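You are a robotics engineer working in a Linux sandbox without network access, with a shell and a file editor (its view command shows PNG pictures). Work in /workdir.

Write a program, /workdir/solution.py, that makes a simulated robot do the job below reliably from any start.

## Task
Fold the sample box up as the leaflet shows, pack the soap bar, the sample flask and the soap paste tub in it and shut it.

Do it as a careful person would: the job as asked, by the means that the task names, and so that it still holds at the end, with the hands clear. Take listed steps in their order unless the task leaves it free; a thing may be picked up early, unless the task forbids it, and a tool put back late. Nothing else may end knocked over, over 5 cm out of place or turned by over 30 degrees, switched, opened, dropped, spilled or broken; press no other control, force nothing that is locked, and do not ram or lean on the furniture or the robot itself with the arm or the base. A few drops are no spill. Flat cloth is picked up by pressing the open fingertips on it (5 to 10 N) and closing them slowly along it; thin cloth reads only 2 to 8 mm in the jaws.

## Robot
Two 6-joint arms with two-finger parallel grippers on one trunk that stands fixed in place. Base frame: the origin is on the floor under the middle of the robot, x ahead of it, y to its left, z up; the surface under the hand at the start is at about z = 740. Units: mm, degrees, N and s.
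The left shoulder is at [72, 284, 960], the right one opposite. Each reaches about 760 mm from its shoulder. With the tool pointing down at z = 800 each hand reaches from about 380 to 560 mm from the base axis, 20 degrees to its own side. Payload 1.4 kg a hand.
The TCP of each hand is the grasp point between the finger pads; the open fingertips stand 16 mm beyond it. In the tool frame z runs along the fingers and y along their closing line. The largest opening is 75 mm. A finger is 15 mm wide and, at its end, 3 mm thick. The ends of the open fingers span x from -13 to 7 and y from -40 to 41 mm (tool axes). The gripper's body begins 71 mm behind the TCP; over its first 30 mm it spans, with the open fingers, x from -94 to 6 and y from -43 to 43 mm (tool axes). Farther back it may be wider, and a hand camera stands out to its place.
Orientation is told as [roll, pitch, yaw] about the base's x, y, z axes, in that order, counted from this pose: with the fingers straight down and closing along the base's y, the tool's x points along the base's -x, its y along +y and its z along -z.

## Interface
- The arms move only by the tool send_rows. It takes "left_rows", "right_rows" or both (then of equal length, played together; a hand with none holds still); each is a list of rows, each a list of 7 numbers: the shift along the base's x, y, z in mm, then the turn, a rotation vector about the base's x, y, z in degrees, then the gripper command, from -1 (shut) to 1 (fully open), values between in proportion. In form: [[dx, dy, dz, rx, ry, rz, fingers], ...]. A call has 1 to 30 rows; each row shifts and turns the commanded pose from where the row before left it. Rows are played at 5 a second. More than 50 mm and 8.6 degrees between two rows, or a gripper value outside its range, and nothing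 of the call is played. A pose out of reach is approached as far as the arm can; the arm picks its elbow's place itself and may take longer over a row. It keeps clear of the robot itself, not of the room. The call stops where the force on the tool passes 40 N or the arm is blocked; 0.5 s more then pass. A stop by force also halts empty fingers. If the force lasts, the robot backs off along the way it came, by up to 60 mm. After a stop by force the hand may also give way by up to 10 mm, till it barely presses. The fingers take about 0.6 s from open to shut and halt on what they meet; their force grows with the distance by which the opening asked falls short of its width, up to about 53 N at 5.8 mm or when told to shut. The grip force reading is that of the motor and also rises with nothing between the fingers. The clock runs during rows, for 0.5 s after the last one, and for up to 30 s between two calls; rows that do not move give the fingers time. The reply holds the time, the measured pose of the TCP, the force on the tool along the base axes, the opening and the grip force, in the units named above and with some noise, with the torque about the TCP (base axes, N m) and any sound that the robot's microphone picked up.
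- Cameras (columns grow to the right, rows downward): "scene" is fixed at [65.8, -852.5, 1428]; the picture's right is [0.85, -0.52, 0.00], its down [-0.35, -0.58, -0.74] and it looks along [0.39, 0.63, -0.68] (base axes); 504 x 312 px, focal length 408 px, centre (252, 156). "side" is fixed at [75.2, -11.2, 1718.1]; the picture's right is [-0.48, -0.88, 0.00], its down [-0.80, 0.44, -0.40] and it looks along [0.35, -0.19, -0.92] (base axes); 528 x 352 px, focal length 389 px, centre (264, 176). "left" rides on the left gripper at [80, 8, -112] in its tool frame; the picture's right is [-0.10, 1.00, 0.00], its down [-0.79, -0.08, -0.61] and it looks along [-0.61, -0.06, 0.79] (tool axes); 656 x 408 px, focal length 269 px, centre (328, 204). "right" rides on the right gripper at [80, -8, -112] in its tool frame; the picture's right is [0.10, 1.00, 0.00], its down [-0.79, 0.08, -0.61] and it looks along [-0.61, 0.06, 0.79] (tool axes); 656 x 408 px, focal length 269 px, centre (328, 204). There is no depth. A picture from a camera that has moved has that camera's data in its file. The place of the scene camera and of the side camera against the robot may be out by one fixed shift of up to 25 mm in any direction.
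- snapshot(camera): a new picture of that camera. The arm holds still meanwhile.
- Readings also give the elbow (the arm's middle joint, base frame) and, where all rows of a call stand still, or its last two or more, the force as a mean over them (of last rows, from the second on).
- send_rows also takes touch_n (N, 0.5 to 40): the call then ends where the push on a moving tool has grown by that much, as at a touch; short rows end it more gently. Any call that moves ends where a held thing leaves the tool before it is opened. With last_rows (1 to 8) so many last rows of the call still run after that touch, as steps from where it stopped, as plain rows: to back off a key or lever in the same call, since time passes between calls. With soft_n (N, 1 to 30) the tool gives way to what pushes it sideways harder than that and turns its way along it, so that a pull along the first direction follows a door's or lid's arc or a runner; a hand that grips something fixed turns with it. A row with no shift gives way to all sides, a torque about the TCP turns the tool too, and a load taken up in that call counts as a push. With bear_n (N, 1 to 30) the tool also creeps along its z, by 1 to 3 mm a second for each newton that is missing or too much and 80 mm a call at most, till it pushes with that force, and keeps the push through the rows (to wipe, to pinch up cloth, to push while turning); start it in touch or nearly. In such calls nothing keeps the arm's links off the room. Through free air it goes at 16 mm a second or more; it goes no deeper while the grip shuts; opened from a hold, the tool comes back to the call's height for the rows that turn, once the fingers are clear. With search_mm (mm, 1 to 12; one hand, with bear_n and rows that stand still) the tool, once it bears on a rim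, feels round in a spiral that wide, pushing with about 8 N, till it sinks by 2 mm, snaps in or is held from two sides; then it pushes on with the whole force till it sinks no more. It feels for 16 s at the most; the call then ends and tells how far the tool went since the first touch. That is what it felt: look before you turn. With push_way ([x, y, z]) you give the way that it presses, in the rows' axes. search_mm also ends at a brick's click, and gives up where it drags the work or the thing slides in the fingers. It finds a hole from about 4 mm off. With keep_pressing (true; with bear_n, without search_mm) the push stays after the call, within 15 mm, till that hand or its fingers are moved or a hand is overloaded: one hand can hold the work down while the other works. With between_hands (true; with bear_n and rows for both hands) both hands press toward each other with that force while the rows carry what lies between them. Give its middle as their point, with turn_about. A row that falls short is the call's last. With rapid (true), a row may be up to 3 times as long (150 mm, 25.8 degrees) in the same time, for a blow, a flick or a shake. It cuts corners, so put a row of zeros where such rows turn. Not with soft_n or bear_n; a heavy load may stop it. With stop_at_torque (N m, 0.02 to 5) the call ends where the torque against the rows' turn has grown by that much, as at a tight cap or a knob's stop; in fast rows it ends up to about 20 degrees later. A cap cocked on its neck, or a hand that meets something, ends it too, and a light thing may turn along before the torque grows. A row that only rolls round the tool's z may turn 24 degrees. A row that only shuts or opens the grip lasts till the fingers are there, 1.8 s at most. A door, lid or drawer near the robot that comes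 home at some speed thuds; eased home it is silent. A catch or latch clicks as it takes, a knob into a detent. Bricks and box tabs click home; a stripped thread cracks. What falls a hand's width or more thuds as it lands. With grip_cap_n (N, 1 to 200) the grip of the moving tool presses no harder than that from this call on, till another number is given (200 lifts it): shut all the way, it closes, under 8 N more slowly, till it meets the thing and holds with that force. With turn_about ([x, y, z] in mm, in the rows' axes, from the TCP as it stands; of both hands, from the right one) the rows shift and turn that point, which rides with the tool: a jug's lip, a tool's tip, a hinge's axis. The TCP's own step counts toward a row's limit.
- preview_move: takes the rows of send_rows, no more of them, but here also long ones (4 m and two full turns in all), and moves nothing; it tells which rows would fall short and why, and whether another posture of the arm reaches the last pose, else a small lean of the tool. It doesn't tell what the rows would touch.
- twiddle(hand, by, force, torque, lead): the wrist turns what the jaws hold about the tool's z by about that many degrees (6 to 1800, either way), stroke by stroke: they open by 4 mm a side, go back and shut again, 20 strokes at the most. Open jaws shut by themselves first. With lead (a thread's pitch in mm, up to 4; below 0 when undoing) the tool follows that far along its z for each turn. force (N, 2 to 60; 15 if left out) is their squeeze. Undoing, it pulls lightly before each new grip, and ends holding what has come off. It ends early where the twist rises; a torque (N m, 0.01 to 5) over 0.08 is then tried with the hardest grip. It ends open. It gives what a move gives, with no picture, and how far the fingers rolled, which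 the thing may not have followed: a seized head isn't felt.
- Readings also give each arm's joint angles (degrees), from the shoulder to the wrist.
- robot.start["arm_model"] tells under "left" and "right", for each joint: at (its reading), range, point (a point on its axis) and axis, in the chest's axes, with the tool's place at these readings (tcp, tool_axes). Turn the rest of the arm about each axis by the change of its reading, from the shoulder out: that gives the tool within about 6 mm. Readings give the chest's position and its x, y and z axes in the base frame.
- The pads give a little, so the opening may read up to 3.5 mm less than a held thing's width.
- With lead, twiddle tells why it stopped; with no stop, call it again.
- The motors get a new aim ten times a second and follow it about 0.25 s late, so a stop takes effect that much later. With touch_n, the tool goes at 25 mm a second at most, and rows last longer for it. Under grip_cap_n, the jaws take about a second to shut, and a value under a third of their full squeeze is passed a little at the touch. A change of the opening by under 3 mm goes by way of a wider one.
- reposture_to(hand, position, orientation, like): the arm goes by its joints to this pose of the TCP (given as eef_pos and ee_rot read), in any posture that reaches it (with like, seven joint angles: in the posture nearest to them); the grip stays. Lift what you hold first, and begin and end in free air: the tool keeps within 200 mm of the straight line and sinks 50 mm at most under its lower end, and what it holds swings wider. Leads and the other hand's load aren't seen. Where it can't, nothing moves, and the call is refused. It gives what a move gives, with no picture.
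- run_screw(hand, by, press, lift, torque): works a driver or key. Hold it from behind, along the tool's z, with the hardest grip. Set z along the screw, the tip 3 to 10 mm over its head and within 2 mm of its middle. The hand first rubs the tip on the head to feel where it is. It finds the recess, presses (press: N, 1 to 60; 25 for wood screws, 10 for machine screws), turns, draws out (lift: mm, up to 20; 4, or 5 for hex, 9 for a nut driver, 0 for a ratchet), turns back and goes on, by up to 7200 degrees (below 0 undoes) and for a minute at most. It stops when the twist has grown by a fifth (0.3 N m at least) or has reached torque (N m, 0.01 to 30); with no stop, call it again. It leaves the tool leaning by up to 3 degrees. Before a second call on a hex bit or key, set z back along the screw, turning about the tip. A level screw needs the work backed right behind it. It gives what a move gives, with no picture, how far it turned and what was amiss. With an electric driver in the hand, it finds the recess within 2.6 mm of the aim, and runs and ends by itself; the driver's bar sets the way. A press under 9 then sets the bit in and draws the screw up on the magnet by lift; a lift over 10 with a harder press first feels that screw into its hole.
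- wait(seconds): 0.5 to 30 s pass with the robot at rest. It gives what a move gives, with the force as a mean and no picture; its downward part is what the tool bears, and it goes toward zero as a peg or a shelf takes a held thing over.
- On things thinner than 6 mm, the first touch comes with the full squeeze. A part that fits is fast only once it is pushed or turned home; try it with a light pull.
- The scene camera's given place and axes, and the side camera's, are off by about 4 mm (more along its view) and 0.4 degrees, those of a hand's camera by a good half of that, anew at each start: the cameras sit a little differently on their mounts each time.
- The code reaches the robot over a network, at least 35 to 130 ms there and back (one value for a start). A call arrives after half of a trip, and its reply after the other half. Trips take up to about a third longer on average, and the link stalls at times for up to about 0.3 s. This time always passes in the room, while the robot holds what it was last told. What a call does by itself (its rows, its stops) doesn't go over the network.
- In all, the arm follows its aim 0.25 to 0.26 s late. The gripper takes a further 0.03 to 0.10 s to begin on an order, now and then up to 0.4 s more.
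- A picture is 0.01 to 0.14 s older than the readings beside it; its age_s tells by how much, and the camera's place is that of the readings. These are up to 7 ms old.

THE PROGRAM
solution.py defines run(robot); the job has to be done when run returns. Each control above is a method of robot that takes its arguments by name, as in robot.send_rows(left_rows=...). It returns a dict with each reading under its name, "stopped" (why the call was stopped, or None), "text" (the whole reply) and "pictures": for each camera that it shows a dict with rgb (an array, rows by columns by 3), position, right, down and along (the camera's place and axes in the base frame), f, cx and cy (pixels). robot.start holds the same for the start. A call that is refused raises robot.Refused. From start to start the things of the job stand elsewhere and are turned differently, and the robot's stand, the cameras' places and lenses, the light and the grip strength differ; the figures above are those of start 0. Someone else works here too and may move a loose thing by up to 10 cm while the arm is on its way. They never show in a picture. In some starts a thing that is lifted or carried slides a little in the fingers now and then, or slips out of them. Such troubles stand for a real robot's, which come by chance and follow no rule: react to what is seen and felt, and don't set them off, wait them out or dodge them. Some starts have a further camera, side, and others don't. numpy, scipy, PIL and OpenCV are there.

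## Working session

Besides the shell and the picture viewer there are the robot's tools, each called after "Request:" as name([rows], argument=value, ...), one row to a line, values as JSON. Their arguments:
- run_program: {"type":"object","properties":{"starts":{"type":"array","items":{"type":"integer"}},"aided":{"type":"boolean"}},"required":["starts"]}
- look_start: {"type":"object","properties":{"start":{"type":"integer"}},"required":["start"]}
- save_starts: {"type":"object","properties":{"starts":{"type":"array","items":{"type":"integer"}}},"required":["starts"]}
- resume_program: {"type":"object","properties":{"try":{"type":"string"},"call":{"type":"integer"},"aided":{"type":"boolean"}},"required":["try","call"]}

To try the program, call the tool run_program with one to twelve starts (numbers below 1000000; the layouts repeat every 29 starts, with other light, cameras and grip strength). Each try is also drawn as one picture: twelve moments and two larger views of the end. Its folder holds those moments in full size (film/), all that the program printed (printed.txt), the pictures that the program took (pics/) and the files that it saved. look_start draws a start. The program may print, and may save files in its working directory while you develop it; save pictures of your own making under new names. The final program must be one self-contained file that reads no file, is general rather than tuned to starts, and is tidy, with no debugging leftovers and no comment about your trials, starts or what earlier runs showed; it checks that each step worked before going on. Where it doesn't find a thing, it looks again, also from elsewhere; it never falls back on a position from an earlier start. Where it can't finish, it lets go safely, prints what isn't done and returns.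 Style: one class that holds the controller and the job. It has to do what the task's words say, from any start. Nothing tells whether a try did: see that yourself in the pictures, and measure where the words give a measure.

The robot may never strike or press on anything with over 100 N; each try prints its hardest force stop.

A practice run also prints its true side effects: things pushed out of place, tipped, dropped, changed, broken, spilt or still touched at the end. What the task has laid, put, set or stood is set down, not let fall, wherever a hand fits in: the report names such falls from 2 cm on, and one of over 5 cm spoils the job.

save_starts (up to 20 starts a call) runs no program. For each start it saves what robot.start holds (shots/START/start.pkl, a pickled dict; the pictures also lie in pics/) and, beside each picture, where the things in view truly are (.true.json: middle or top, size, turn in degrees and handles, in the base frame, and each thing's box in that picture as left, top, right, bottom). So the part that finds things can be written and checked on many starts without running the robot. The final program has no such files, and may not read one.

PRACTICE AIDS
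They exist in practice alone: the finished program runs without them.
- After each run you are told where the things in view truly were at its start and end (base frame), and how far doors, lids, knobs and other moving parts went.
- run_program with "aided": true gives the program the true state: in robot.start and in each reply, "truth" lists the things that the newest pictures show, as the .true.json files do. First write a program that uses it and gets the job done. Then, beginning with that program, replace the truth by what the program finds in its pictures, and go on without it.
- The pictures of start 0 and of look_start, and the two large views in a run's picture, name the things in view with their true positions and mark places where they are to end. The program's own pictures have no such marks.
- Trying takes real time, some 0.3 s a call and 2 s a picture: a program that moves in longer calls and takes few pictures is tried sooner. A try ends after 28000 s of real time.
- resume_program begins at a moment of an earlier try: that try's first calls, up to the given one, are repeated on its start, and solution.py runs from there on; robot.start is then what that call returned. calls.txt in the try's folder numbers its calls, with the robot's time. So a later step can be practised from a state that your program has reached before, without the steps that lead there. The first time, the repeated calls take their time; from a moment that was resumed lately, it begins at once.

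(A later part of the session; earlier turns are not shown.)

```bash
cd /workdir; cat src/48_lid.py; cat dev/devtail.py
```

```text
    def open_key(self, angle):
        return self.crease("back wall") @ turn(EX, angle - self.angles["back wall"]) @ inverse(self.crease("back wall"))

    def open_stroke(self, name, angle):
        keys = [(shift(0, 0, 30), 30, FREE)] + [(self.open_key(part), 30, FREE) for part in np.linspace(0, angle, 3)]
        keys.append((self.open_key(angle / 2) @ shift(0, 0, 40), 30, FREE))
        return make_stroke([np.eye(4)], [0], self.pinch_grips(name, (-15, 15)), keys, LID)

    def raise_lid(self, way, angle):
        self.come_to(way, shift(0, 0, 30), 30)
        self.go(way, np.eye(4), speed=40)
        self.grip(way.hand, 0, grip_cap_n=30)
        self.go(way, *(self.open_key(part) for part in np.linspace(0, angle, 7)), push=1.5 * EZ)
        self.note(self.robot.wait(seconds=10))
        self.go(way, *(self.open_key(part) for part in np.linspace(angle, angle / 2, 4)))
        self.grip(way.hand, 30, grip_cap_n=200)
        self.go(way, self.open_key(angle / 2) @ shift(0, 0, 40))

    @staticmethod
    def lid_key(angle):
        """A key with the shut fingers behind the lid, which stands at an angle to the table."""
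        wall = min(angle, 90)
        lid = turn(EX, wall) @ shift(0, 49, 0) @ turn(EX, angle - wall)
        tip = carry(lid, (0, 153, -3.5)) - carry(turn(EX, max(70, angle)), np.interp(angle, (90, 140), (40, 60)) * EY)
        push = carry(turn(EX, np.interp(angle, (20, 60, 100, 160), (70, 70, 100, 170))), np.interp(angle, (60, 135), (1.5, 2.2)) * EZ)
        return shift(*tip) @ turn(EX, np.interp(angle, (90, 150), (-35, -25))), 0, push

    def shut_stroke(self):
        lean, yaw = grid(range(-30, 31, 15), range(0, 181, 30))
        grips = turn(EY, lean) @ turn(EZ, yaw) @ DOWN, (lean / 30) ** 2
        keys = [(shift(0, 30, 10) @ self.lid_key(22)[0], 0, FREE)] + [self.lid_key(angle) for angle in (22, 55, 90, 130, 157)]
        keys.append((shift(0, 8, 2) @ turn(EX, -25), 0, -HOLD * EZ))
        return make_stroke([self.crease("back wall")], [0], grips, keys, LID + ("left back ear", "right back ear"))

    def tuck_stroke(self):
        tilt, lean, yaw = grid((35, 50), range(-45, 46, 15), range(180, 361, 30))
        grips = on_corner(turn(EX, tilt) @ turn(EY, lean) @ turn(EZ, yaw) @ DOWN), (lean / 30) ** 2 + (tilt / 50) ** 2
        keys = [(np.eye(4), 0, (0, 3, -18)), (shift(0, -30, 70), 0, FREE), (shift(0, 10, 25), 0, 9 * EY)]
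        return make_stroke([shift(0, -79, 52)], [0], grips, keys, LID + FRONT)

    def shut_lid(self, way, reach):
        hold = way.hold
        self.come_to(way, shift(0, 30, 10) @ self.lid_key(22)[0], 0)
        self.go(way, self.lid_key(22)[0])
        self.follow(way, [self.lid_key(angle) for angle in np.arange(22, 143, 2)])
        self.go(hold)
        self.go(hold, shift(0, -30, 20), shift(0, -40, 90))
        self.follow(way, [self.lid_key(angle) for angle in np.arange(143, 157)])
        self.settle(way.hand, 2.5)
        self.look(hold.hand)
        self.mark("half")

        def touch(v, z):
            return shift(*((0, v, z) - hold.base[:3, 3] - tip_corner(hold.grip, unit((0, 1, -0.3)))) * (0, 1, 1))

        self.go(hold, touch(-82, 135), touch(-82, 110), speed=40)
        self.settle(hold.hand, 2)
        self.go(hold, touch(-82, 90), push=(0, 0.5, -1.2), speed=20)
        stand = shift(0, 2.5, -CARD / 2) @ turn(EX, -25)
        stand = shift(0, -tip_corner(stand @ way.grip, -EY)[1] + 2.5, -tip_corner(stand @ way.grip, -EZ)[2] - CARD / 2) @ stand
        self.go(way, shift(0, 10, 20) @ self.lid_key(157)[0], shift(0, 15, 80) @ stand, shift(0, 6, 20) @ stand)
        self.press(way, stand, HOLD)
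        self.look(hold.hand)
        self.mark("backed")
        back = tip_corner(self.reached(way) @ way.grip, -EY)[1] - CARD / 2
        self.p("=back", back)
        force = 7
        self.go(hold, touch(back - 75, 84), touch(back - 65 + reach, 80), push=(0, force, -2), speed=8)
        for _ in range(4):
            miss = touch(back - 65 + reach, 80)[1, 3] - self.reached(hold)[1, 3]
            if miss < 1:
                break
            force += min(0.3 * miss + 0.3, 2)
            self.go(hold, push=(0, force, -2))
        self.look(hold.hand)
        for z in (72, 64, 56):
            self.go(hold, touch(back - 68 + reach, z), push=(0, force - 1, -1.5), speed=12)
        self.go(hold, shift(0, -3, 4), speed=10)
        self.look(hold.hand)
        self.mark("tucked")
        self.go(hold, shift(0, -12, 10), shift(0, -12, 50), shift(0, 25, 50))
        self.go(hold, shift(0, 25, 0), push=-4 * EZ, speed=20)
        self.go(hold, push=-12 * EZ)
        self.note(self.robot.wait(seconds=20))
        self.go(hold)
        self.go(hold, shift(0, 25, 40), speed=30)
        self.go(way)
        self.go(way, shift(0, 25, 70) @ stand)


import pickle, time, os, sys
DRY=globals().get('DRY')
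np.set_printoptions(precision=1, suppress=True, linewidth=200)
SH={'inner wall':'iw','wall top':'wt','front wall':'fw','back wall':'bw','lid':'lid','lid flap':'flap','left side':'Ls','right side':'Rs','left front ear':'Lfe','right front ear':'Rfe','left back ear':'Lbe','right back ear':'Rbe','left lid wing':'Lw','right lid wing':'Rw'}
class Link:
    def __init__(s, robot, owner): s.r=robot; s.o=owner; s.start=robot.start; s.Refused=robot.Refused
    def __getattr__(s, name):
        def call(**k):
            try: r=getattr(s.r,name)(**k)
            except s.Refused as e: s.o.p('!! refused',name,str(e)[:150]);raise
            s.o.calls+=1
            if 'truth' in r:
                s.o.seen=r['truth']
                for t in r['truth']: s.o.T[t['name'].replace('sample box ','')]=t
            if r.get('stopped') or 'out of reach' in r['text']: s.o.p(s.o.calls,'stop',(r['stopped'] or '')[8:62],*[l[:150] for l in r['text'].split('\n') if 'reach' in l],*['w%.1f g%.0f'%(r[h+'_width'],r[h+'_gripper_force']) for h in HANDS],s.o.truth())
            return r
        return call
class Dev(BoxPacker):
    def __init__(s, robot, state=None):
        s.calls=0; s.T={}; s.seen=robot.start.get('truth',[])
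        for t in s.seen: s.T[t['name'].replace('sample box ','')]=t
        if state: s.__dict__.update(pickle.loads(state)); s.robot=Link(robot,s)
        else: super().__init__(Link(robot,s))
        s.log=open('log.txt','w')
    def p(s,*a): print(*a,file=s.log,flush=True)
    def mark(s,name):
        pickle.dump({k:v for k,v in s.__dict__.items() if k not in('robot','log','fit')},open(f'state_{name}.pkl','wb'))
        s.p('MARK',name,'call',s.calls)
    def truth(s):
        o=[]
        for t in s.seen:
            n=t['name'].replace('sample box ','')
            if n in SH and (abs(t['now'])>0.5 or (SH[n]+'=')[:3] in getattr(s,'told',{})): o.append('%s=%.0f'%(SH[n],t['now']+1e-3))
            if t['name']=='sample box': o.append('box(%d %d %d y%d t%d)'%(*t['centre'],t['yaw'],t['tilt']))
        new=[x for x in sorted(o) if s.__dict__.setdefault('told',{}).get(x[:3])!=x];s.told.update({x[:3]:x for x in new})
        return ' '.join(new)
    def true_place(s):
        b=s.T['sample box'];return np.array([*b['centre'][:2],b['yaw']])
    def play(s,tracks,**k):
        for h,t in tracks.items():
            m=min(leeway(q) for q,*_ in t)
            if m<2: s.p('!! leeway',h,round(m),min((q for q,*_ in t),key=leeway))
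            assert m>-5
        q0={h:s.read_joints(h) for h in tracks}
        try: return super().play(tracks,**k)
        finally:
            with open('moves.pk','ab') as f:
                for h in tracks: a=s.arms[h];pickle.dump((h,sys._getframe(1).f_code.co_name,q0[h],s.read_joints(h),joints_for(h,a.sent@shift(0,0,TIP)),a.way,a.push,a.aim-s.true_joints(h),len(tracks[h])),f)
            r=s.reading;B=inverse(s.box) if s.box is not None else np.eye(4)
            extra=[l for l in r['text'].split('\n') if not l.startswith(('left_','right_','chest','clock','left joints','right joints')) and 'mean' not in l and 'stops so far' not in l]
            s.p(s.calls,r['clock'],*['%s aim%s e%s F%s w%.1f g%.0f'%(h[0].upper(),(B@s.aim(h))[:3,3].round().astype(int),gap(B@s.aim(h),B@s.tip(h))[:3],(B[:3,:3]@r[h+'_ft_force']).round().astype(int),r[h+'_width'],r[h+'_gripper_force']) for h in tracks],*extra,s.truth())
    def look(s,camera):
        v=super().look(camera)
        pickle.dump(dict({k:x for k,x in v.items() if k!='image'},T=s.T,seen=s.seen,box=s.box,arms=s.arms,reading={k:x for k,x in s.reading.items() if k!='pictures'}),open('v%03d_%s.pkl'%(s.calls,camera),'wb'))
        s.p(s.calls,'look',camera,s.truth())
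        return v
    def find_mount(s,*a):
        if not DRY: super().find_mount(*a)
    def fit_blank(s,view,guess,reach):
        if DRY: return guess,0,0
        t=time.process_time();o=super().fit_blank(view,guess,reach);s.p('  fit_blank seen',o[2],gap(guess,o[0]),'%.1fs'%(time.process_time()-t));return o
    def calibrate(s):
        super().calibrate();s.p('  calib',s.places[s.place],'rms %.2f'%s.fit.fun.std(),*[s.arms[h].error[:6] for h in HANDS])
def tool(p,yaw,pitch=0,roll=0): return frame(turn(EZ,yaw)@turn(EY,pitch)@turn(EX,roll)@DOWN,p)
HOME={'left':tool([290,330,960],0),'right':tool([290,-380,960],0)}
def calib(c):
    c.places=[c.true_place()];c.place=0;c.box=on_table(*c.places[0])
    [c.travel(h,REST) for h in HANDS]
    for h in HANDS:
        first=True
        for (u,v,z),dy,pi,ro in (((0,40,170),0,10,0),((0,40,120),50,5,0),((0,40,120),-50,5,0),((30,-60,70),0,-10,20),((20,100,90),0,-10,-20)):
            p=carry(c.box,(u,v,z));az=np.degrees(np.arctan2(p[1]-300*SIGN[h],p[0]-60))
            while leeway(joints_for(h,tool(p,az+dy,pi,ro)))<8 and pi>-40: pi-=5
            c.travel(h,c.joints(h,tool(p,az+dy,pi,ro)))
            view=c.look(h)
            if first: c.find_mount(h,[view,c.robot.start['pictures'][h]]);c.p('mount',c.arms[h].mount[:3,3])
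            c.sight_blank(h,view,54 if first else 18);first=False
        c.travel(h,REST)
    c.mark('cal')

def ori(z,x):
    z=unit(z);x=unit(np.array(x,float)-z*(z@x));return np.c_[x,np.cross(z,x),z]
def lean(az,tilt): return turn(EZ,az)[:3,:3]@np.array([np.sin(np.radians(tilt)),0,-np.cos(np.radians(tilt))])
def azv(az): return turn(EZ,az)[:3,0]
def ang(c,n): return c.T[{v:k for k,v in SH.items()}[n]]['now']
def retruth(c):
    if not hasattr(c,'off'): c.off=c.box@inverse(on_table(*c.true_place()))
    c.box=c.off@on_table(*c.true_place())

def trueroom(c):
    for n in ('soap bar','sample flask','soap paste tub'):
        if n in c.T:
            t=c.T[n];c.items[n]=SimpleNamespace(pose=getattr(c,'off',np.eye(4))@shift(*t['centre'])@turn(EZ,t['yaw']),size=np.array(t['size']))
def show(c,w):
    for x in (w,getattr(w,'hold',None)):
        if x: R=(x.base@x.grip);c.p('  way',x.hand,'cost %.2f'%x.cost,'base',x.base[:3,3],'z',R[:3,2],'x',R[:3,0])
def setroom(c,tb):
    P=c.table=on_table(*tb)
    c.room=furniture(P,10)
def trueangles(c):
    for n in PANELS:
        if n in c.T: c.angles[n]=c.T[n]['now']
def upd(c,cam='scene'):
    if cam: c.look(cam)
    if not DRY: retruth(c);trueangles(c)
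    trueroom(c)
def mv(c,tg):
    w=min(filter(None,[c.plan(c.carry_stroke(n,c.box,tg),c.box) for n in ('left side','right side')]),key=lambda w:w.cost)
    c.carry_box(w,tg);upd(c,w.hand);c.p('=moved',gap(tg,c.box));c.travel(w.hand,REST);upd(c)
def ready(c,s,spots=None,limit=3):
    w=c.plan(s,c.box,spots)
    if not w or w.cost>limit+.5:
        for i,b in enumerate(c.box_places()):
            w=c.plan(s,b,spots)
            if w and w.cost<limit+i/100: break
        c.p('=to',i,gap(np.eye(4),inverse(c.table)@b)[[0,1,5]]);mv(c,b);w=c.plan(s,c.box,spots)
    show(c,w)
    if spots is not None: c.hold_down(w.hold)
    return w
def done(c,w):
    upd(c,w.hand);c.travel(w.hand,REST)
    if hasattr(w,'hold'): c.let_up(w.hold)
    upd(c)
```

Request:
resume_program(try="071_start18", call=339, aided=true)

```text
start 18: the program ran to its end; ended at 1311 s after 147 calls; force stops 1, the hardest at 40 N; side effects: sample box lid is still touched; picture: runs/078_start18/film.png
truly, at the start (base frame, mm): sample box middle [424.0, 93.0, 741.0], turned 34.0 degrees; soap bar middle [553.0, -139.0, 751.0], turned -49.0 degrees; sample box inside top [423.0, 94.0, 743.0], turned 34.0 degrees; sample flask middle [683.0, -185.0, 750.0], turned 19.0 degrees; soap paste tub middle [652.0, -53.0, 750.0], turned 60.0 degrees; sample box left back ear middle [269.0, 117.0, 741.0], turned to 0.0 degrees (shut 90.0, open 0.0); sample box back wall middle [365.0, 181.0, 741.0], turned to -0.0 degrees (shut 90.0, open 0.0); sample box left side middle [328.0, 29.0, 741.0], turned to 0.0 degrees (shut 90.0, open 0.0); sample box left lid wing middle [220.0, 209.0, 741.0], turned to 0.0 degrees (shut 90.0, open 0.0); sample box left front ear middle [388.0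, -61.0, 741.0], turned to -0.0 degrees (shut 90.0, open 0.0); sample box lid middle [309.0, 265.0, 741.0], turned to 0.0 degrees (shut 90.0, open 0.0); sample box front wall middle [483.0, 5.0, 741.0], turned to -0.0 degrees (shut 90.0, open 0.0); sample box right back ear middle [462.0, 245.0, 741.0], turned to 0.0 degrees (shut 90.0, open 0.0); sample box right side middle [521.0, 157.0, 741.0], turned to 0.0 degrees (shut 90.0, open 0.0); sample box wall top middle [499.0, -19.0, 741.0], turned to -0.0 degrees (shut 90.0, open 0.0); sample box right lid wing middle [396.0, 327.0, 741.0], turned to 0.0 degrees (shut 90.0, open 0.0)
truly, at the end (base frame, mm): sample box middle [392.0, -169.0, 742.0], turned 43.0 degrees; soap bar middle [553.0, -139.0, 751.0], turned -49.0 degrees; sample box inside top [391.0, -168.0, 743.0], turned 43.0 degrees; sample flask middle [683.0, -185.0, 750.0], turned 19.0 degrees; soap paste tub middle [652.0, -53.0, 750.0], turned 60.0 degrees; sample box left side middle [324.0, -232.0, 766.0], turned to 89.1 degrees (shut 90.0, open 0.0); sample box wall top middle [445.0, -227.0, 791.0], turned to 88.9 degrees (shut 90.0, open 0.0); sample box left lid wing middle [210.0, -96.0, 830.0], turned to 98.0 degrees (shut 90.0, open 0.0); sample box left back ear middle [291.0, -155.0, 767.0], turned to 88.1 degrees (shut 90.0, open 0.0); sample box inner wall middle [443.0, -224.0, 767.0], turned to 90.3 degrees (shut 90.0, open 0.0); sample box front wall middle [447.0, -230.0, 766.0], turned to 89.4 degrees (shut 90.0, open 0.0); box folding leaflet middle [584.0, 322.0, 873.0], turned -45.0 degrees; sample box lid flap middle [224.0, 14.0, 877.0], turned to 51.5 degrees (shut 90.0, open 0.0); sample box lid middle [267.0, -33.0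, 813.0], turned to 1.3 degrees (shut 90.0, open 0.0); sample box back wall middle [323.0, -94.0, 756.0], turned to 33.8 degrees (shut 90.0, open 0.0); sample box right lid wing middle [336.0, 20.0, 831.0], turned to 89.8 degrees (shut 90.0, open 0.0)
truly, parts that move: sample box left back ear turns from 90 (shut) to 0 (open) degrees: 0 at the start, 0 to 88.8 on the way, 88.1 at the end; sample box back wall turns from 90 (shut) to 0 (open) degrees: -0 at the start, -1.1 to 60.7 on the way, 33.8 at the end; sample box left side turns from 90 (shut) to 0 (open) degrees: 0 at the start, 0 to 89.3 on the way, 89.1 at the end; sample box left lid wing turns from 90 (shut) to 0 (open) degrees: 0 at the start, 0 to 164.3 on the way, 98 at the end; sample box left front ear turns from 90 (shut) to 0 (open) degrees: -0 at the start, -0 to 89.6 on the way, 89.6 at the end; sample box lid turns from 90 (shut) to 0 (open) degrees: 0 at the start, -0.4 to 7 on the way, 1.3 at the end; sample box front wall turns from 90 (shut) to 0 (open) degrees: -0 at the start, -0 to 89.4 on the way, 89.4 at the end; sample box right back ear turns from 90 (shut) to 0 (open) degrees: 0 at the start, 0 to 88.1 on the way, 87.7 at the end
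```

```bash
cd /workdir; dev/k | cut -c1-130
```

```text
344 889.2 L aim[93 198 36] e[-0.8 2.9 -4.2] F[1 -2 3] w0.0 g42 Rw=101
345 891.6 L aim[81 198 33] e[-2.5 3.7 -8.] F[1 2 6] w0.0 g42 Rw=124
346 894.0 L aim[71 198 26] e[-3.1 4.4 -8.7] F[4 3 5] w0.0 g42 Rw=140 box(498 99 742 y56 t0)
347 896.5 L aim[65 198 18] e[0.4 4.1 -4.5] F[2 1 7] w0.0 g42 Rw=149
349 909.1 L aim[98 198 61] e[0.3 -0.9 -0.9] F[0 -1 -3] w0.0 g42 Rw=90 box(498 95 741 y58 t0)
MARK flat call 352
=to 0 [-215. -105. 12.]
356 921.3 L aim[99 38 32] e[1.6 -0.5 1.8] F[-3 7 0] w2.3 g30 box(510 97 748 y57 t1)
357 922.3 L aim[99 38 32] e[1.1 1.3 3.] F[-3 7 0] w30.3 g0 box(508 97 742 y57 t0)
=moved [1.8 -0.6 0. 0. 0. 0.2]
365 936.7 L aim[-93 222 36] e[2.1 -3. -3.1] F[-2 4 8] w0.0 g39 Lw=99
366 939.1 L aim[-81 222 33] e[8.8 -2.4 -11.8] F[-2 3 6] w0.0 g40 Lw=133
367 941.6 L aim[-71 222 26] e[5.1 -1.8 -10.] F[-4 3 5] w0.0 g39 Lw=145
368 944.0 L aim[-65 222 18] e[4.6 -2.9 -9.3] F[-4 3 5] w0.0 g39 Lw=163 box(509 97 742 y56 t0)
370 956.6 L aim[-98 222 61] e[2.2 2.6 -2.] F[2 -3 -2] w0.0 g39 Lw=99 box(510 99 742 y55 t0)
MARK flat call 373
=to 1 [-215. -105. 0.]
377 969.0 L aim[-86 63 32] e[-0.7 3. -2.5] F[0 -5 0] w2.3 g30 Lw=98 box(505 98 742 y46 t0)
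378 970.0 L aim[-86 63 32] e[1. 4.6 -3.3] F[0 6 0] w2.3 g29 box(507 96 742 y44 t0)
380 972.1 L aim[-86 63 32] e[0.7 0.7 1.3] F[0 6 1] w30.4 g0 box(508 95 742 y44 t0)
=moved [1.8 -2.6 0. 0. 0. -0.8]
390 987.1 L aim[-50 303 3] e[2.9 1.4 -3.3] F[-2 3 20] w43.6 g6
391 992.7 L aim[-50 303 3] e[3. 3.3 -3.] F[-2 2 21] w39.2 g16 flap=2
392 996.1 L aim[-50 297 15] e[2.4 0.8 -2.5] F[-2 4 24] w36.3 g17 flap=49
394 1017.7 L aim[-50 297 15] e[2.9 1.9 -1.2] F[0 1 23] w41.6 g0 flap=26
395 1020.8 L aim[-50 305 3] e[1.1 4.5 -0.3] F[2 -1 6] w42.9 g0 flap=23
396 1022.1 L aim[-50 305 3] e[1.3 3. 0.5] F[0 1 7] w32.8 g10 box(506 96 742 y44 t0) flap=26
397 1025.7 L aim[-50 283 28] e[2.5 -0.2 -1.2] F[-1 4 5] w2.3 g33 Lbe=88 box(509 92 743 y43 t1) flap=88
398 1027.3 L aim[-50 278 28] e[3.1 -1.5 -0.3] F[0 3 7] w2.2 g33 flap=101
400 1044.2 L aim[-50 283 28] e[3. 0. -0.5] F[2 -1 4] w2.3 g33 box(511 95 742 y44 t0) flap=89
401 1045.2 L aim[-50 283 28] e[1.7 0.9 -4.] F[1 -2 0] w30.4 g1 box(513 93 742 y44 t0) flap=63
402 1046.5 L aim[-50 283 63] e[1.3 0.9 0.2] F[0 0 -3] w30.4 g0 box(515 91 742 y44 t0) flap=59
MARK flap call 405
=to 128 [-290. 0. -12.]
408 1058.2 L aim[-92 45 30] e[-0.9 2. -2.5] F[0 2 4] w2.2 g29 box(515 90 742 y44 t0)
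409 1061.8 L aim[-160 177 32] e[0.3 3.4 -2.8] F[1 -4 -2] w2.2 g29 box(378 120 743 y32 t1)
412 1064.8 L aim[-160 177 32] e[0.1 -1.2 1.1] F[1 0 -3] w30.3 g0 box(381 116 742 y33 t0)
=moved [2.1 -3.1 0. 0. 0. 0.2]
420 1079.2 R aim[-38 14 6] e[-3.1 -1.2 0.5] F[-4 -1 7] w0.1 g42 box(381 116 741 y33 t0)
424 1087.4 L aim[87 192 24] e[1.7 1.8 -2.] F[-2 0 2] w2.3 g29 Rw=91
425 1090.3 L aim[87 108 111] e[0.6 4.7 -1.3] F[-2 4 -2] w2.3 g29 Rw=90 box(382 116 741 y32 t0) bw=60 lid=5
427 1102.7 L aim[87 163 80] e[2.4 2.2 -1.1] F[3 -3 -1] w2.3 g29 bw=32
428 1103.7 L aim[87 163 80] e[0.8 2.1 -1.9] F[3 -3 -1] w30.3 g0 bw=26
MARK ajar call 435
442 1131.9 L aim[0 256 36] e[-4.3 3.4 -1.9] F[0 1 2] w0.1 g40 flap=60
444 stop in row 5 (right hand): the force on the tool passed it w0.1 g40 w0.1 g0 box(413 108 832 y-2 t102) bw=33 iw=90
450 1151.6 L aim[0 -2 91] e[4.8 -0.1 -2.3] F[-2 3 1] w0.1 g40 box(415 114 823 y2 t89) bw=31 wt=89
MARK half call 453
454 1155.8 R aim[0 -87 107] e[-1.2 1.3 -1.1] F[0 -1 2] w0.1 g0 box(414 110 823 y3 t89) bw=30
456 1158.6 R aim[0 -87 87] e[-0.4 1.2 -2.6] F[1 0 2] w0.1 g0 box(414 109 823 y3 t89) bw=31
MARK backed call 461
=back 1.385632384287259
MARK tucked call 468
474 1207.1 R aim[0 -49 95] e[-2.7 0.7 -3.9] F[1 0 -3] w0.1 g0 box(413 119 822 y3 t83)
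477 1215.4 R aim[-322 -341 314] e[-0.9 -0.4 1.1] F[2 -1 3] w0.1 g0 box(391 -169 742 y43 t0) bw=34 flap=52
MARK shut call 480
```

```bash
cd /workdir; dev/l | sed -n '/MARK ajar/,/MARK half/p' | cut -c1-220; cat src/40_fold.py
```

```text
MARK ajar call 435
 way left cost 1.93 base [0. 81.5 1.4] z [-0.3 0. -1.] x [-1. 0. 0.3]
 way right cost 0.66 base [0. -79. 52.] z [0. 0.6 -0.8] x [0. 0.8 0.6]
436 1120.6 R aim[0 -74 80] e[-1.3 2.6 -2.1] F[-6 1 0] w0.1 g43 
437 1122.0 R aim[0 -74 61] e[0.6 3.3 2.] F[0 0 2] w0.1 g43 
438 1123.0 R aim[0 -74 61] e[-0.9 -0. -0.9] F[0 -1 1] w0.1 g43 
439 1124.9 R aim[0 -74 55] e[-2.4 0. 0.3] F[-1 -1 5] w0.1 g43 
440 1126.5 R aim[0 -74 55] e[-3.7 -0.5 -4.2] F[-2 0 22] w0.1 g43 box(382 117 742 y32 t0)
441 1130.7 L aim[0 286 46] e[-4.8 1. -2.9] F[0 -1 1] w0.1 g40 
442 1131.9 L aim[0 256 36] e[-4.3 3.4 -1.9] F[0 1 2] w0.1 g40 flap=60
444 stop in row 5 (right hand): the force on the tool passed it w0.1 g40 w0.1 g0 box(413 108 832 y-2 t102) bw=33 iw=90 lid=1
447 1143.5 R aim[-22 -97 6] e[-1. -1. -5.2] F[1 0 18] w0.1 g0 
447 1143.5 L aim[2 89 166] e[0. 0. 0.] F[0 0 0] w0.1 g40 
448 1145.1 R aim[-22 -97 6] e[-1.7 0.2 -2.7] F[-3 1 1] w0.1 g0 
449 1148.2 R aim[0 -114 145] e[0.5 -1.2 -3.2] F[-1 1 -2] w0.1 g0 box(414 125 824 y-2 t90)
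450 1151.6 L aim[0 -2 91] e[4.8 -0.1 -2.3] F[-2 3 1] w0.1 g40 box(415 114 823 y2 t89) bw=31 wt=89
451 1152.6 L aim[0 -2 91] e[2.8 -2.1 -1.2] F[1 0 -2] w0.1 g40 box(414 112 823 y3 t89)
452 1153.6 L aim[0 -2 91] e[0.8 0.4 -1.2] F[2 -3 -1] w0.1 g40 
453 look right 
MARK half call 453
    # ---- folding

    def place_of(self, way, key):
        return self.box @ way.base @ key @ way.grip

    def go(self, way, *keys, push=FREE, at=0, **options):
        """Moves along keys of a stroke; the push acts so far along the last key's y."""
        return self.move(way.hand, *(self.place_of(way, key) for key in keys), at=at * np.sign(way.grip[1, 1]),
                         push=(self.box @ way.base)[:3, :3] @ push, **options)

    def follow(self, way, keys, **options):
        """Plays keys of a stroke, one a row."""
        rows = [(self.joints(way.hand, self.place_of(way, key)), width, np.r_[(self.box @ way.base)[:3, :3] @ push, 0])
                for key, width, push in keys]
        return self.play({way.hand: rows}, **options)

    def reached(self, way):
        """The key of a stroke at which the hand truly is."""
        return inverse(self.box @ way.base) @ self.tip(way.hand) @ inverse(way.grip)

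    def come_to(self, way, key, width):
        self.travel(way.hand, self.joints(way.hand, self.place_of(way, key)), width)

    def press(self, way, key, force, at=0):
        """Sets the fingertips down gently at a key and presses there."""
        self.go(way, shift(0, 0, 6) @ key, speed=30)
        self.settle(way.hand, 3.5, 2)
        self.go(way, key, push=-3 * EZ, speed=5)
        self.go(way, key, push=-force * EZ, at=at)

    def hold_down(self, hold):
        self.come_to(hold, shift(0, 0, 25), 0)
        self.press(hold, np.eye(4), HOLD)

    def let_up(self, hold):
        self.go(hold)
        self.go(hold, shift(0, 0, 25), speed=40)
        self.travel(hold.hand, REST)

    def along(self, name):
        """Bases along the part of a crease where its panel has the full width, with their costs."""
        places = np.linspace(-1, 1, 5) * (24 if "wing" in name or name in FRONT else 50)
        return shift(0, 15 * ("wing" in name), 0) @ self.crease(name) @ shift(places, -5.4 * (name in SPANS), 0), (places / 100) ** 2

    def flat_spots(self, name):
        """Places where a finger can hold the blank down while a panel is folded, the nearest the cheapest."""
        x, y = grid((-50, -25, 0, 25, 50), (20, 40))
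        spots = np.c_[x, y, np.full(len(x), CARD)]
        away = np.linalg.norm(spots - self.crease(name)[:3, 3], axis=1)
        return hold_stroke(np.c_[spots, (away / 200) ** 2])

    def lift_stroke(self, name, tilt, least=0):
        length = SPANS.get(name, PANELS[name][4])
        keys = [(lift_pose(-3, length, 25), length + 14, FREE), (lift_pose(-3, length), length + 14, -PRESS * EZ),
                (lift_pose(45, length - 4), length + 4, -PRESS * EZ)]
        keys += [(turn(EX, part) @ pinch_pose(length, least), least, -4 * EZ) for part in (0, tilt)]
        return make_stroke(*self.along(name), jaw_grips(range(-30, 31, 10)), keys, FRONT[:3] if name in FRONT else (name,))

    def lift(self, name, way):
        """Grips a flat panel between its edge and its crease and tilts it up; tells whether it came along."""
        length = SPANS.get(name, PANELS[name][4])
        self.come_to(way, lift_pose(-3, length, 25), length + 14)
        self.press(way, lift_pose(-3, length, 1), 10, at=-12)
        self.grip(way.hand, length + 2, grip_cap_n=200)
        self.go(way, lift_pose(-2, length, 1), push=-PRESS * EZ, at=-12)
        self.grip(way.hand, length - 13, grip_cap_n=19)
        width = self.reading[way.hand + "_width"]
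        if width > length - 10:
            self.go(way, *(lift_pose(part, width, -1) for part in np.linspace(0, 45, 4)), push=-PRESS * EZ, at=-width / 2, speed=30,
                    grip_cap_n=12 if name in SPANS else 19)
            self.note(self.robot.wait(seconds=20))
            width = self.reading[way.hand + "_width"]
        self.grip(way.hand, width + 7, grip_cap_n=200)
        self.go(way, *(lift_pose(part, width + 7, 1) for part in (30, 15, 0)), push=-6 * EZ, at=-width / 2, speed=30)
        return width > length - 10

    def pinch_up(self, name, way, angle):
        """Shuts the jaws on a panel that stands ajar, which sets it upright, and bends it on to an angle."""
        length = SPANS.get(name, PANELS[name][4])
        keys = [(pinch_pose(length, width), 0, -5 * EZ) for width in np.linspace(length - 8, 0, 15)]
        self.grip(way.hand, 0, grip_cap_n=18)
        return self.follow(way, keys, grip_cap_n=35) and self.bend(way, keys[-1][0], angle)

    def bend(self, way, upright, angle):
        tilted = turn(EX, np.linspace(0, angle - 90, 5)) @ upright
        self.go(way, *tilted, push=-6 * EZ, speed=30)
        self.note(self.robot.wait(seconds=15))
        self.go(way, *tilted[::-1], push=-4 * EZ, speed=40)
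        self.grip(way.hand, 30, grip_cap_n=200)
        self.go(way, shift(0, 0, 35) @ upright)
        return True

    def flatten(self, name, way, angle):
        """Presses a standing panel over to an angle with the back of the leaning fingers."""
        def key(part):
            edge = carry(turn(EX, part), (0, PANELS[name][4], -CARD / 2))
            tip = edge - carry(turn(EX, max(part, 142)), 11 * EY)
            return shift(*tip) @ turn(EX, 42) @ shift(0, 3, 0), 0, -np.interp(part, (80, 95), (3, 8)) * EZ

        self.go(way, shift(0, 6, 20) @ key(80)[0], width=0)
        self.go(way, key(80)[0], speed=25)
        for chunk in np.array_split(np.arange(80, angle + 1, 2), 4):
            self.follow(way, [key(part) for part in chunk])
        self.note(self.robot.wait(seconds=10))
        self.go(way, *(key(part)[0] for part in (angle, 140, 120)), shift(0, 6, 25) @ key(100)[0], speed=40)

    @staticmethod
    def ear_pose(name, angle, height=0):
        """Jaws astride an ear at an angle, from the foot of its crease."""
        return turn(EZ, np.prod(np.sign(PANELS[name][1])) * angle) @ shift(37, 0, 31 + height)

    def ear_stroke(self, name, start, end):
        across, along = np.sign(PANELS[name][1])
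        leans = np.array([3])
        bases = shift(91.5 * across, 78.2 * along, CARD / 2) @ turn(EY, across * leans) @ turn(EZ, 90 * along)
        keys = [(self.ear_pose(name, start, 40), 36, FREE)] + [(self.ear_pose(name, a), 30, FREE) for a in np.linspace(start, end, 5)]
        return make_stroke(bases, (leans / 18) ** 2, jaw_grips(), keys, (name, PANELS[name][0]))

    def twist_ear(self, name, way, start, end, seconds):
        """Pinches an ear and turns it about its crease; tells whether it stayed in the jaws."""
        self.come_to(way, self.ear_pose(name, start, 40), 36)
        self.go(way, self.ear_pose(name, start), speed=40)
        self.settle(way.hand, 2.5)
        self.grip(way.hand, 0, grip_cap_n=25)
        self.go(way, push=-5 * EZ)
        for chunk in np.array_split(np.linspace(start, end, 24), 3):
            self.go(way, *(self.ear_pose(name, a) for a in chunk), speed=35, push=-5 * EZ)
        self.note(self.robot.wait(seconds=seconds))
        held = self.reading[way.hand + "_width"] > 1.2
        back = max(start, 0.6 * end)
        self.go(way, *(self.ear_pose(name, a) for a in np.linspace(end, back, 6)), speed=40, push=-5 * EZ)
        self.go(way)
        self.grip(way.hand, 30, grip_cap_n=200)
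        self.go(way, self.ear_pose(name, back, 40))
        return held

    def pinch_grips(self, name, places, depth=20):
        """Jaws astride a raised panel."""
        grips, costs = jaw_grips()
        edge = self.crease(name) @ turn(EX, self.angles[name] - 90) @ shift(places, 0, PANELS[name][4] - depth)
        return (edge[:, None] @ grips).reshape(-1, 4, 4), np.tile(costs, len(places))

    def carry_stroke(self, name, box, target):
        step = gap(box, target)
        keys = [(shift(0, 0, 30), 30, FREE)] + [(inverse(box) @ nudge(box, part * step), 30, FREE) for part in (0, 0.5, 1)]
        return make_stroke([np.eye(4)], [0], self.pinch_grips(name, (-45, 0, 45)), keys, tuple(PANELS))

    def carry_box(self, way, target):
        end = inverse(self.box) @ target
        self.come_to(way, shift(0, 0, 30), 30)
        self.go(way, np.eye(4), speed=40)
        self.grip(way.hand, 0, grip_cap_n=30)
        self.go(way, shift(0, 0, 2) @ end, speed=50)
        self.settle(way.hand, 3)
        self.grip(way.hand, 30, grip_cap_n=200)
        self.go(way, shift(0, 0, 35) @ end)
        self.box = target
```

```bash
cd /workdir; cat src/00_head.py src/05_strokes.py src/08_class.py
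```

```text
"""Folds the sample box, packs the three soap samples in it and shuts it."""
from types import SimpleNamespace

import cv2
import numpy as np
from scipy.optimize import least_squares
from scipy.spatial import cKDTree
from scipy.spatial.transform import Rotation

HANDS = ("left", "right")
SIGN = {"left": 1, "right": -1}
OTHER = {"left": "right", "right": "left"}
EX, EY, EZ = np.eye(3)
DOWN = np.diag([-1.0, 1.0, -1.0, 1.0])
TABLE = 740.0
CARD = 2.8
TIP = 16.0
HOLD = 20.0
PRESS = 23.0
BITE = 14.0
SPANS = {"wall top": 58.0}
LONGEST_LEAD = 125.0
FREE = np.zeros(3)
STIFFNESS = np.array([80.0, 80, 80, 10, 10, 10])
FRICTION = np.array([0.43, 0.66, 0.88, 0.97, 0.78, 0.75])
LOAD_FRICTION = np.array([0, 0.073, 0, 0, 0, 0])
SAG = np.array([0, 0.025, 0.02, 0, 1.1, 0])
JOINT_RANGE = np.array([[-148, 173], [-88, 118], [2, 175], [-88, 88], [2, 178], [-118, 118]], float)
LINKS = ((20, 0, 0), (0, 0, 264), (245, 0, 60), (74, 0, 0), (0, 0, 0), (166.3 + TIP, 0, -44))
BODY = [(np.eye(4), (-50, -450, 790), (170, 450, 870)), (np.eye(4), (0, -45, 0), (105, 45, 1800)),
        (np.eye(4), (0, 240, 860), (120, 360, 1010)), (np.eye(4), (0, -360, 860), (120, -240, 1010))]
REST = np.array([-10.0, -12, 95, 80, 90, 0])
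FINGER_BALLS = np.array([(-6, 12, -66, 13), (-45, 12, -68, 12), (-84, 12, -78, 12), (-2, 6, -38, 8), (-17, 5, -36, 7),
                         (-33, 5, -45, 7), (-22, 2, -26, 4), (-62, 8, -70, 10)], float)
HAND_BALLS = np.array([(x, y, -89, 14) for x in (-11, -47, -83) for y in (-32, 0, 32)]
                      + [(-44, 0, z, 30) for z in (-120, -150, -182)] + [(30, 0, -137, 12), (84, 0, -134, 22)], float)
ARM_BALLS = {1: np.array([(0, 0, z, 42) for z in (140, 200, 264)], float),
             2: np.array([(x, 0, 60, 36) for x in (60, 110, 155, 200, 245)], float),
             3: np.array([(74, 0, 72, 40), (35, 0, 25, 32)], float)}

CELL, MAP = 7, 170
# The free part of the mat, from the middle of the leaflet; x points to the wall behind it.
MAT = np.array([(100, -545), (100, -210), (-96, -210), (-96, 210), (100, 210), (100, 535), (-450, 535), (-450, -545)], float)
# Each panel: its parent, the middle of its crease, the way it lies from there, its half length and its width.
PANELS = {
    "left side": ("floor", (-91.5, 0), 180, 78.2, 49), "right side": ("floor", (91.5, 0), 0, 78.2, 49),
    "left front ear": ("left side", (-115.8, -78.2), -90, 22.7, 58.8),
    "right front ear": ("right side", (115.8, -78.2), -90, 22.7, 58.8),
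    "left back ear": ("left side", (-115.8, 78.2), 90, 22.7, 55.3),
    "right back ear": ("right side", (115.8, 78.2), 90, 22.7, 55.3),
    "front wall": ("floor", (0, -81.5), -90, 90.5, 49.1), "wall top": ("front wall", (0, -130.6), -90, 87, 6.8),
    "inner wall": ("wall top", (0, -137.4), -90, 87, 45.8), "back wall": ("floor", (0, 81.5), 90, 90.5, 49),
    "lid": ("back wall", (0, 130.5), 90, 87, 152.9), "lid flap": ("lid", (0, 283.4), 90, 80, 40.1),
    "left lid wing": ("lid", (-87, 207), 180, 69, 39), "right lid wing": ("lid", (87, 207), 0, 69, 39)}
FRONT = ("front wall", "wall top", "inner wall", "left front ear", "right front ear")
LID = ("back wall", "lid", "lid flap", "left lid wing", "right lid wing")
# Half of the flat blank's outline, from the middle of its floor; the lid lies toward +y.
OUTLINE = np.array([
    (0, -183.2), (32.5, -183.2), (34.5, -186.2), (66.5, -186.2), (68.5, -183.2), (87, -183.2), (87, -138),
    (np.nan, np.nan), (93, -137), (129, -137), (138.5, -115), (138.5, -78.2), (140.5, -78.2), (140.5, 78.2),
    (138.5, 78.2), (138.5, 109), (128.7, 133.5), (93, 133.5), (np.nan, np.nan), (93.9, 137.9), (101.5, 142.7),
    (109, 150.7), (115, 159.3), (120.5, 169.5), (126, 183), (126, 261.4), (87, 276), (np.nan, np.nan),
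    (80.4, 283.4), (71, 323.5), (0, 323.5)])
# Silhouette of one open finger as its hand's camera sees it, from the TCP in tool axes.
FINGER = np.array([
    (6, 61.4, -59.2), (6, 61.5, -51.7), (6, 52.1, -28.9), (6, 44.7, -11.2), (6, 40.1, 15), (6, 37.5, 15.6),
    (-5.2, 37.5, 16), (-19.1, 37.5, 0.2), (-35.7, 37.5, -25.2)])


def unit(v):
    v = np.asarray(v, float)
    return v / np.maximum(np.linalg.norm(v, axis=-1, keepdims=True), 1e-9)


def turn(axis, degrees):
    """Pose, or poses, turned about a unit axis through the origin."""
    x, y, z = axis
    cross = np.array([[0, -z, y, 0], [z, 0, -x, 0], [-y, x, 0, 0], [0, 0, 0, 0]])
    angle = np.radians(np.asarray(degrees, float))[..., None, None]
    return np.eye(4) + np.sin(angle) * cross + (1 - np.cos(angle)) * (cross @ cross)


def frame(rotation=np.eye(3), origin=(0, 0, 0)):
    pose = np.eye(4)
    pose[:3, :3], pose[:3, 3] = rotation[:3, :3], origin
    return pose


def shift(x, y, z):
    pose = np.tile(np.eye(4), np.broadcast(x, y, z).shape + (1, 1))
    pose[..., 0, 3], pose[..., 1, 3], pose[..., 2, 3] = x, y, z
    return pose


def grid(*ranges):
    """All combinations of the ranges' values, as one flat array for each range."""
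    return [part.ravel().astype(float) for part in np.meshgrid(*ranges, indexing="ij")]


def inverse(pose):
    return np.linalg.inv(pose)


def carry(pose, points):
    """A point or a row of points, taken along by a pose or by each of many poses."""
    points = np.asarray(points, float)
    origin = pose[..., :3, 3] if points.ndim == 1 else pose[..., None, :3, 3]
    return points @ np.swapaxes(pose[..., :3, :3], -1, -2) + origin


def gap(start, end):
    """Shift and rotation vector (degrees) that lead from one pose to another."""
    spin = Rotation.from_matrix(end[:3, :3] @ start[:3, :3].T).as_rotvec(degrees=True)
    return np.r_[end[:3, 3] - start[:3, 3], spin]


def nudge(pose, step):
    """The pose after a shift and a turn about its own origin."""
    angle = np.linalg.norm(step[3:])
    return frame(turn(unit(step[3:]), angle) @ pose, pose[:3, 3] + step[:3])


def on_table(x, y, yaw):
    return shift(x, y, TABLE) @ turn(EZ, yaw)


def joint_axes(hand):
    return -SIGN[hand] * EZ, EY, EY, EY, SIGN[hand] * EZ, -SIGN[hand] * EX


def links(hand, q):
    """Poses of an arm's six links, each from its joint, and last that of the fingertips."""
    pose, poses = shift(60, 300 * SIGN[hand], 960), []
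    for axis, angle, link in zip(joint_axes(hand), np.moveaxis(q - (0, 0, 90, 0, 90, 0), -1, 0), LINKS):
        poses.append(pose @ turn(axis, angle))
        pose = poses[-1] @ shift(*link)
    return poses + [pose @ turn(EY, 90)]


def forward(hand, q):
    return links(hand, q)[-1]


def joints_for(hand, pose):
    """Joint angles for fingertip poses; out of reach, the elbow comes out under its range."""
    side = SIGN[hand]
    x, y, z = np.moveaxis(carry(pose, (-44, 0, -166.3 - TIP)) - (60, 300 * side, 960), -1, 0)
    yaw = np.arctan2(y, x)
    local = turn(EZ, -np.degrees(yaw)) @ pose
    pitch = (np.arctan2(-local[..., 2, 2], local[..., 0, 2]) + np.pi / 2) % (2 * np.pi) - np.pi / 2
    swing = np.arcsin(np.clip(local[..., 1, 2], -1, 1))
    out, up = np.hypot(x, y) - 20 - 74 * np.cos(pitch), z + 74 * np.sin(pitch)
    upper, fore = 264.0, np.hypot(245, 60)
    cosine = (out ** 2 + up ** 2 - upper ** 2 - fore ** 2) / (2 * upper * fore)
    bend = np.arccos(np.clip(cosine, -1, 1)) - np.arccosh(np.maximum(cosine, 1))
    shoulder = np.arctan2(out, up) - np.arctan2(fore * np.sin(bend), upper + fore * np.cos(bend))
    elbow = bend + np.arctan2(60, 245)
    rest = turn(EZ, -np.degrees(swing)) @ turn(EY, -np.degrees(pitch)) @ local
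    return np.degrees(np.stack([-side * yaw, shoulder, elbow, pitch - shoulder - elbow + np.pi / 2,
                                np.pi / 2 + side * swing, -side * np.arctan2(rest[..., 2, 1], rest[..., 1, 1])], -1))


def leeway(q):
    """Degrees left to the nearest joint limit or to the stretched elbow."""
    return np.minimum(np.minimum(q - JOINT_RANGE[:, 0], JOINT_RANGE[:, 1] - q).min(-1), (q[..., 2] - 24) / 2)


def joint_torque(hand, poses, point, force):
    """Torque in N m on each joint from a force at a point."""
    return np.stack([(np.cross(pose[..., :3, :3] @ axis, point - pose[..., :3, 3]) * force).sum(-1)
                     for pose, axis in zip(poses, joint_axes(hand))], -1) / 1000


def lead_for(hand, q, force, at=0):
    """How far the command has to lead the joints to push with a force, and the share of it that they are given."""
    poses = links(hand, q)
    lead = np.degrees(joint_torque(hand, poses, carry(poses[6], at * EY), force) / STIFFNESS)
    share = LONGEST_LEAD / np.maximum(np.linalg.norm(carry(forward(hand, q + lead) - poses[6], -TIP * EZ), axis=-1), LONGEST_LEAD)
    return lead * share[..., None], share


def weight_torque(hand, q):
    """Rough torque of the arm's own weight on each joint."""
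    poses = links(hand, q)
    points = np.array(poses)[:, :3, 3]
    centres = (points[1] + points[2]) / 2, (points[2] + points[3]) / 2, points[4], points[4] + 70 * poses[6][:3, 2]
    return sum(joint_torque(hand, poses, centre, -weight * EZ) * (np.arange(6) <= link)
               for link, centre, weight in zip((1, 2, 3, 4), centres, (13.7, 9.8, 7.8, 6.9)))


def hand_balls(tip, width):
    """Balls (centre, radius) that cover a gripper and its camera, but for the ends of the fingers."""
    fingers = [carry(tip @ shift(0, side * width / 2, 0), FINGER_BALLS[:, :3] * (1, side, 1)) for side in (1, -1)]
    return (np.concatenate(fingers + [carry(tip, HAND_BALLS[:, :3])], -2),
            np.r_[FINGER_BALLS[:, 3], FINGER_BALLS[:, 3], HAND_BALLS[:, 3]])


def arm_balls(hand, q, width):
    poses = links(hand, q)
    parts = [hand_balls(poses[6], width)] + [(carry(poses[link], balls[:, :3]), balls[:, 3]) for link, balls in ARM_BALLS.items()]
    return np.concatenate([centres for centres, _ in parts], -2), np.concatenate([radii for _, radii in parts])


def block_distance(points, block):
    """Distance of points from a block, given as its pose with its lowest and highest corner."""
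    pose, low, high = block
    local = (points - pose[:3, 3]) @ pose[:3, :3]
    beyond = np.maximum(low - local, local - high)
    return np.linalg.norm(np.maximum(beyond, 0), axis=-1) + np.minimum(beyond.max(-1), 0)


def clearance(balls, blocks):
    """Least distance between a set of balls, or each of many sets, and some blocks."""
    centres, radii = balls
    return np.min([(block_distance(centres, block) - radii).min(-1) for block in blocks], 0, initial=999)


def ball_distance(balls, others):
    """Least distance between each set of balls and one other set."""
    (centres, radii), (points, sizes) = balls, others
    squares = (centres ** 2).sum(-1)[..., None] - 2 * centres @ points.T + (points ** 2).sum(-1)
    return (np.sqrt(np.abs(squares)) - radii[:, None] - sizes).min((-1, -2))


def flat_crease(name):
    """A crease's frame on the flat blank: x along it, y toward its panel, z up."""
    _, middle, way, _, _ = PANELS[name]
    return shift(*middle, CARD / 2) @ turn(EZ, way - 90)


def folded(angles):
    """For each panel, the pose that takes it from the flat blank to where the folds put it."""
    poses = {"floor": np.eye(4)}
    for name, (parent, *_) in PANELS.items():
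        poses[name] = poses[parent] @ flat_crease(name) @ turn(EX, angles[name]) @ inverse(flat_crease(name))
    return poses


def project(view, camera, points):
    """Pixels of points as a camera at the given pose sees them."""
    local = (points - camera[:3, 3]) @ camera[:3, :3]
    return local[..., :2] / np.maximum(local[..., 2:], 1) * view["f"] + (view["cx"] - 0.5, view["cy"] - 0.5)


def unproject(view, camera, pixels, height):
    """Points at a height that the pixels show."""
    flat = (np.asarray(pixels, float) - (view["cx"] - 0.5, view["cy"] - 0.5)) / view["f"]
    rays = flat @ camera[:3, :2].T + camera[:3, 2]
    return camera[:3, 3] + rays * (height - camera[2, 3]) / np.minimum(rays[..., 2:], -1e-3)


def sample(image, pixels, outside=np.nan):
    grid = np.asarray(pixels, np.float32).reshape(-1, pixels.shape[-2], 2)
    values = cv2.remap(image, grid, None, cv2.INTER_LINEAR, borderValue=(outside,) * 3)
    return values.reshape(pixels.shape[:-1] + image.shape[2:])


def outline_points(spacing):
    """Points along the flat blank's upper edge, with their outward normals."""
    points, normals = [], []
    for a, b in zip(OUTLINE, OUTLINE[1:]):
        length = np.linalg.norm(b - a)
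        if length > 6:
            way, count = (b - a) / length, max(1, int(length / spacing))
            for along in (np.arange(count) + 0.5) / count * (length - 2) + 1:
                points.append((*(a + along * way), CARD))
                normals.append((way[1], -way[0], 0))
    mirror = np.array([-1, 1, 1])
    return np.r_[points, points * mirror], np.r_[normals, normals * mirror]


def make_stroke(bases, base_costs, grips, keys, touches=(), avoids=()):
    """What a hand has to do: for one base and one grip, its fingertips pass base @ key @ grip for all keys.

    A key is a pose, an opening and a push in the base's axes; grips come with their costs.
    """
    poses, widths, pushes = (np.array(part, float) for part in zip(*keys))
    return SimpleNamespace(bases=np.array(bases), base_costs=np.array(base_costs), grips=grips[0], grip_costs=grips[1],
                           keys=poses, widths=widths, pushes=pushes, touches=touches, avoids=avoids)


def jaw_grips(pitches=range(-40, 41, 10)):
    """Hands that point down and close along y, pitched about that line."""
    pitch, flip = grid(pitches, (0, 180))
    return shift(0, 0, 5.5 * np.abs(np.sin(np.radians(pitch)))) @ turn(EY, pitch) @ turn(EZ, flip) @ DOWN, (pitch / 30) ** 2


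def pad_grips(width, leans):
    """Open jaws, given by the end of the pad on their +y side (on the other, for a width below zero)."""
    (grips, costs), leans = jaw_grips(), np.array(leans)
    return (turn(EX, leans)[:, None] @ shift(0, -width / 2, 0) @ grips).reshape(-1, 4, 4), ((leans[:, None] / 40) ** 2 + costs).ravel()


def stick_grips(leans, yaws=range(0, 360, 45)):
    """Shut hands that point down or lean in any direction."""
    lean, way, yaw = grid(leans, range(0, 360, 30), yaws)
    keep = (lean > 0) | (way == 0)
    return (turn(EZ, way) @ turn(EY, lean) @ turn(EZ, yaw - way) @ DOWN)[keep], (lean[keep] / 40) ** 2


def tip_corner(pose, direction):
    """The corner of the shut fingertips that stands out farthest in a direction."""
    return pose[..., :3, 3] + (pose[..., :3, :3] * (np.clip(5 * (direction @ pose[..., :3, :3]), -1, 1) * (5.5, 3, 0))[..., None, :]).sum(-1)


def on_corner(grips):
    return shift(*-tip_corner(grips, -EZ).T) @ grips


def hold_stroke(spots, push=-HOLD * EZ, avoids=()):
    """Pressing the shut fingertips on one of some spots (x, y, z, cost) of the box."""
    x, y, z, cost = np.array(spots, float).T
    grips, costs = stick_grips((0, 20, 40, 55), range(0, 360, 60))
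    return make_stroke(shift(x, y, z), cost, (on_corner(grips), costs), [(np.eye(4), 0, push)], avoids=avoids)


def lift_pose(tilt, width, height=0):
    """Jaws across a panel, tilted about the fingertip that stands in its crease."""
    return shift(0, 0, height) @ turn(EX, tilt) @ shift(0, width / 2, 0)


def pinch_pose(length, width):
    """Upright jaws that hold a panel between a pad on its edge and a fingertip on its face."""
    angle = np.arctan2(BITE, max(width - 2, 0))
    return shift(0, length * np.cos(angle) + (CARD - max(width, CARD)) / 2, max(1, length * np.sin(angle) - BITE))


def view_stroke(target, distances, width=75):
    """Holding the hand's camera on a point of the box."""
    grips, costs = stick_grips((0, 20, 40), range(0, 360, 30))
    distances = np.array(distances, float)
    grips = grips[:, None] @ shift(0.42 * distances - 80, 0, 128 - 0.91 * distances)
    grips, costs = grips.reshape(-1, 4, 4), np.repeat(costs, len(distances))
    high = grips[:, 2, 3] + target[2] - width / 2 * np.abs(grips[:, 2, 1]) > 45
    return make_stroke([shift(*target)], [0], (grips[high], costs[high]), [(np.eye(4), width, FREE)])


def furniture(table, margin):
    """The leaflet, two walls and the things on the next table, as blocks."""
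    blocks = [(table @ shift(-96, 0, 0) @ turn(EY, 36), (0, -215, 0), (200, 215, 330)), (table, (100, -999, -700), (999, 999, 999)),
              (table, (-999, 535, -700), (999, 999, 999)), (table, (-380, -999, -700), (999, -565, 170))]
    return [(pose, np.subtract(low, margin), np.add(high, margin)) for pose, low, high in blocks]


class BoxPacker:
    """The controller of both arms and the job that they do."""
```

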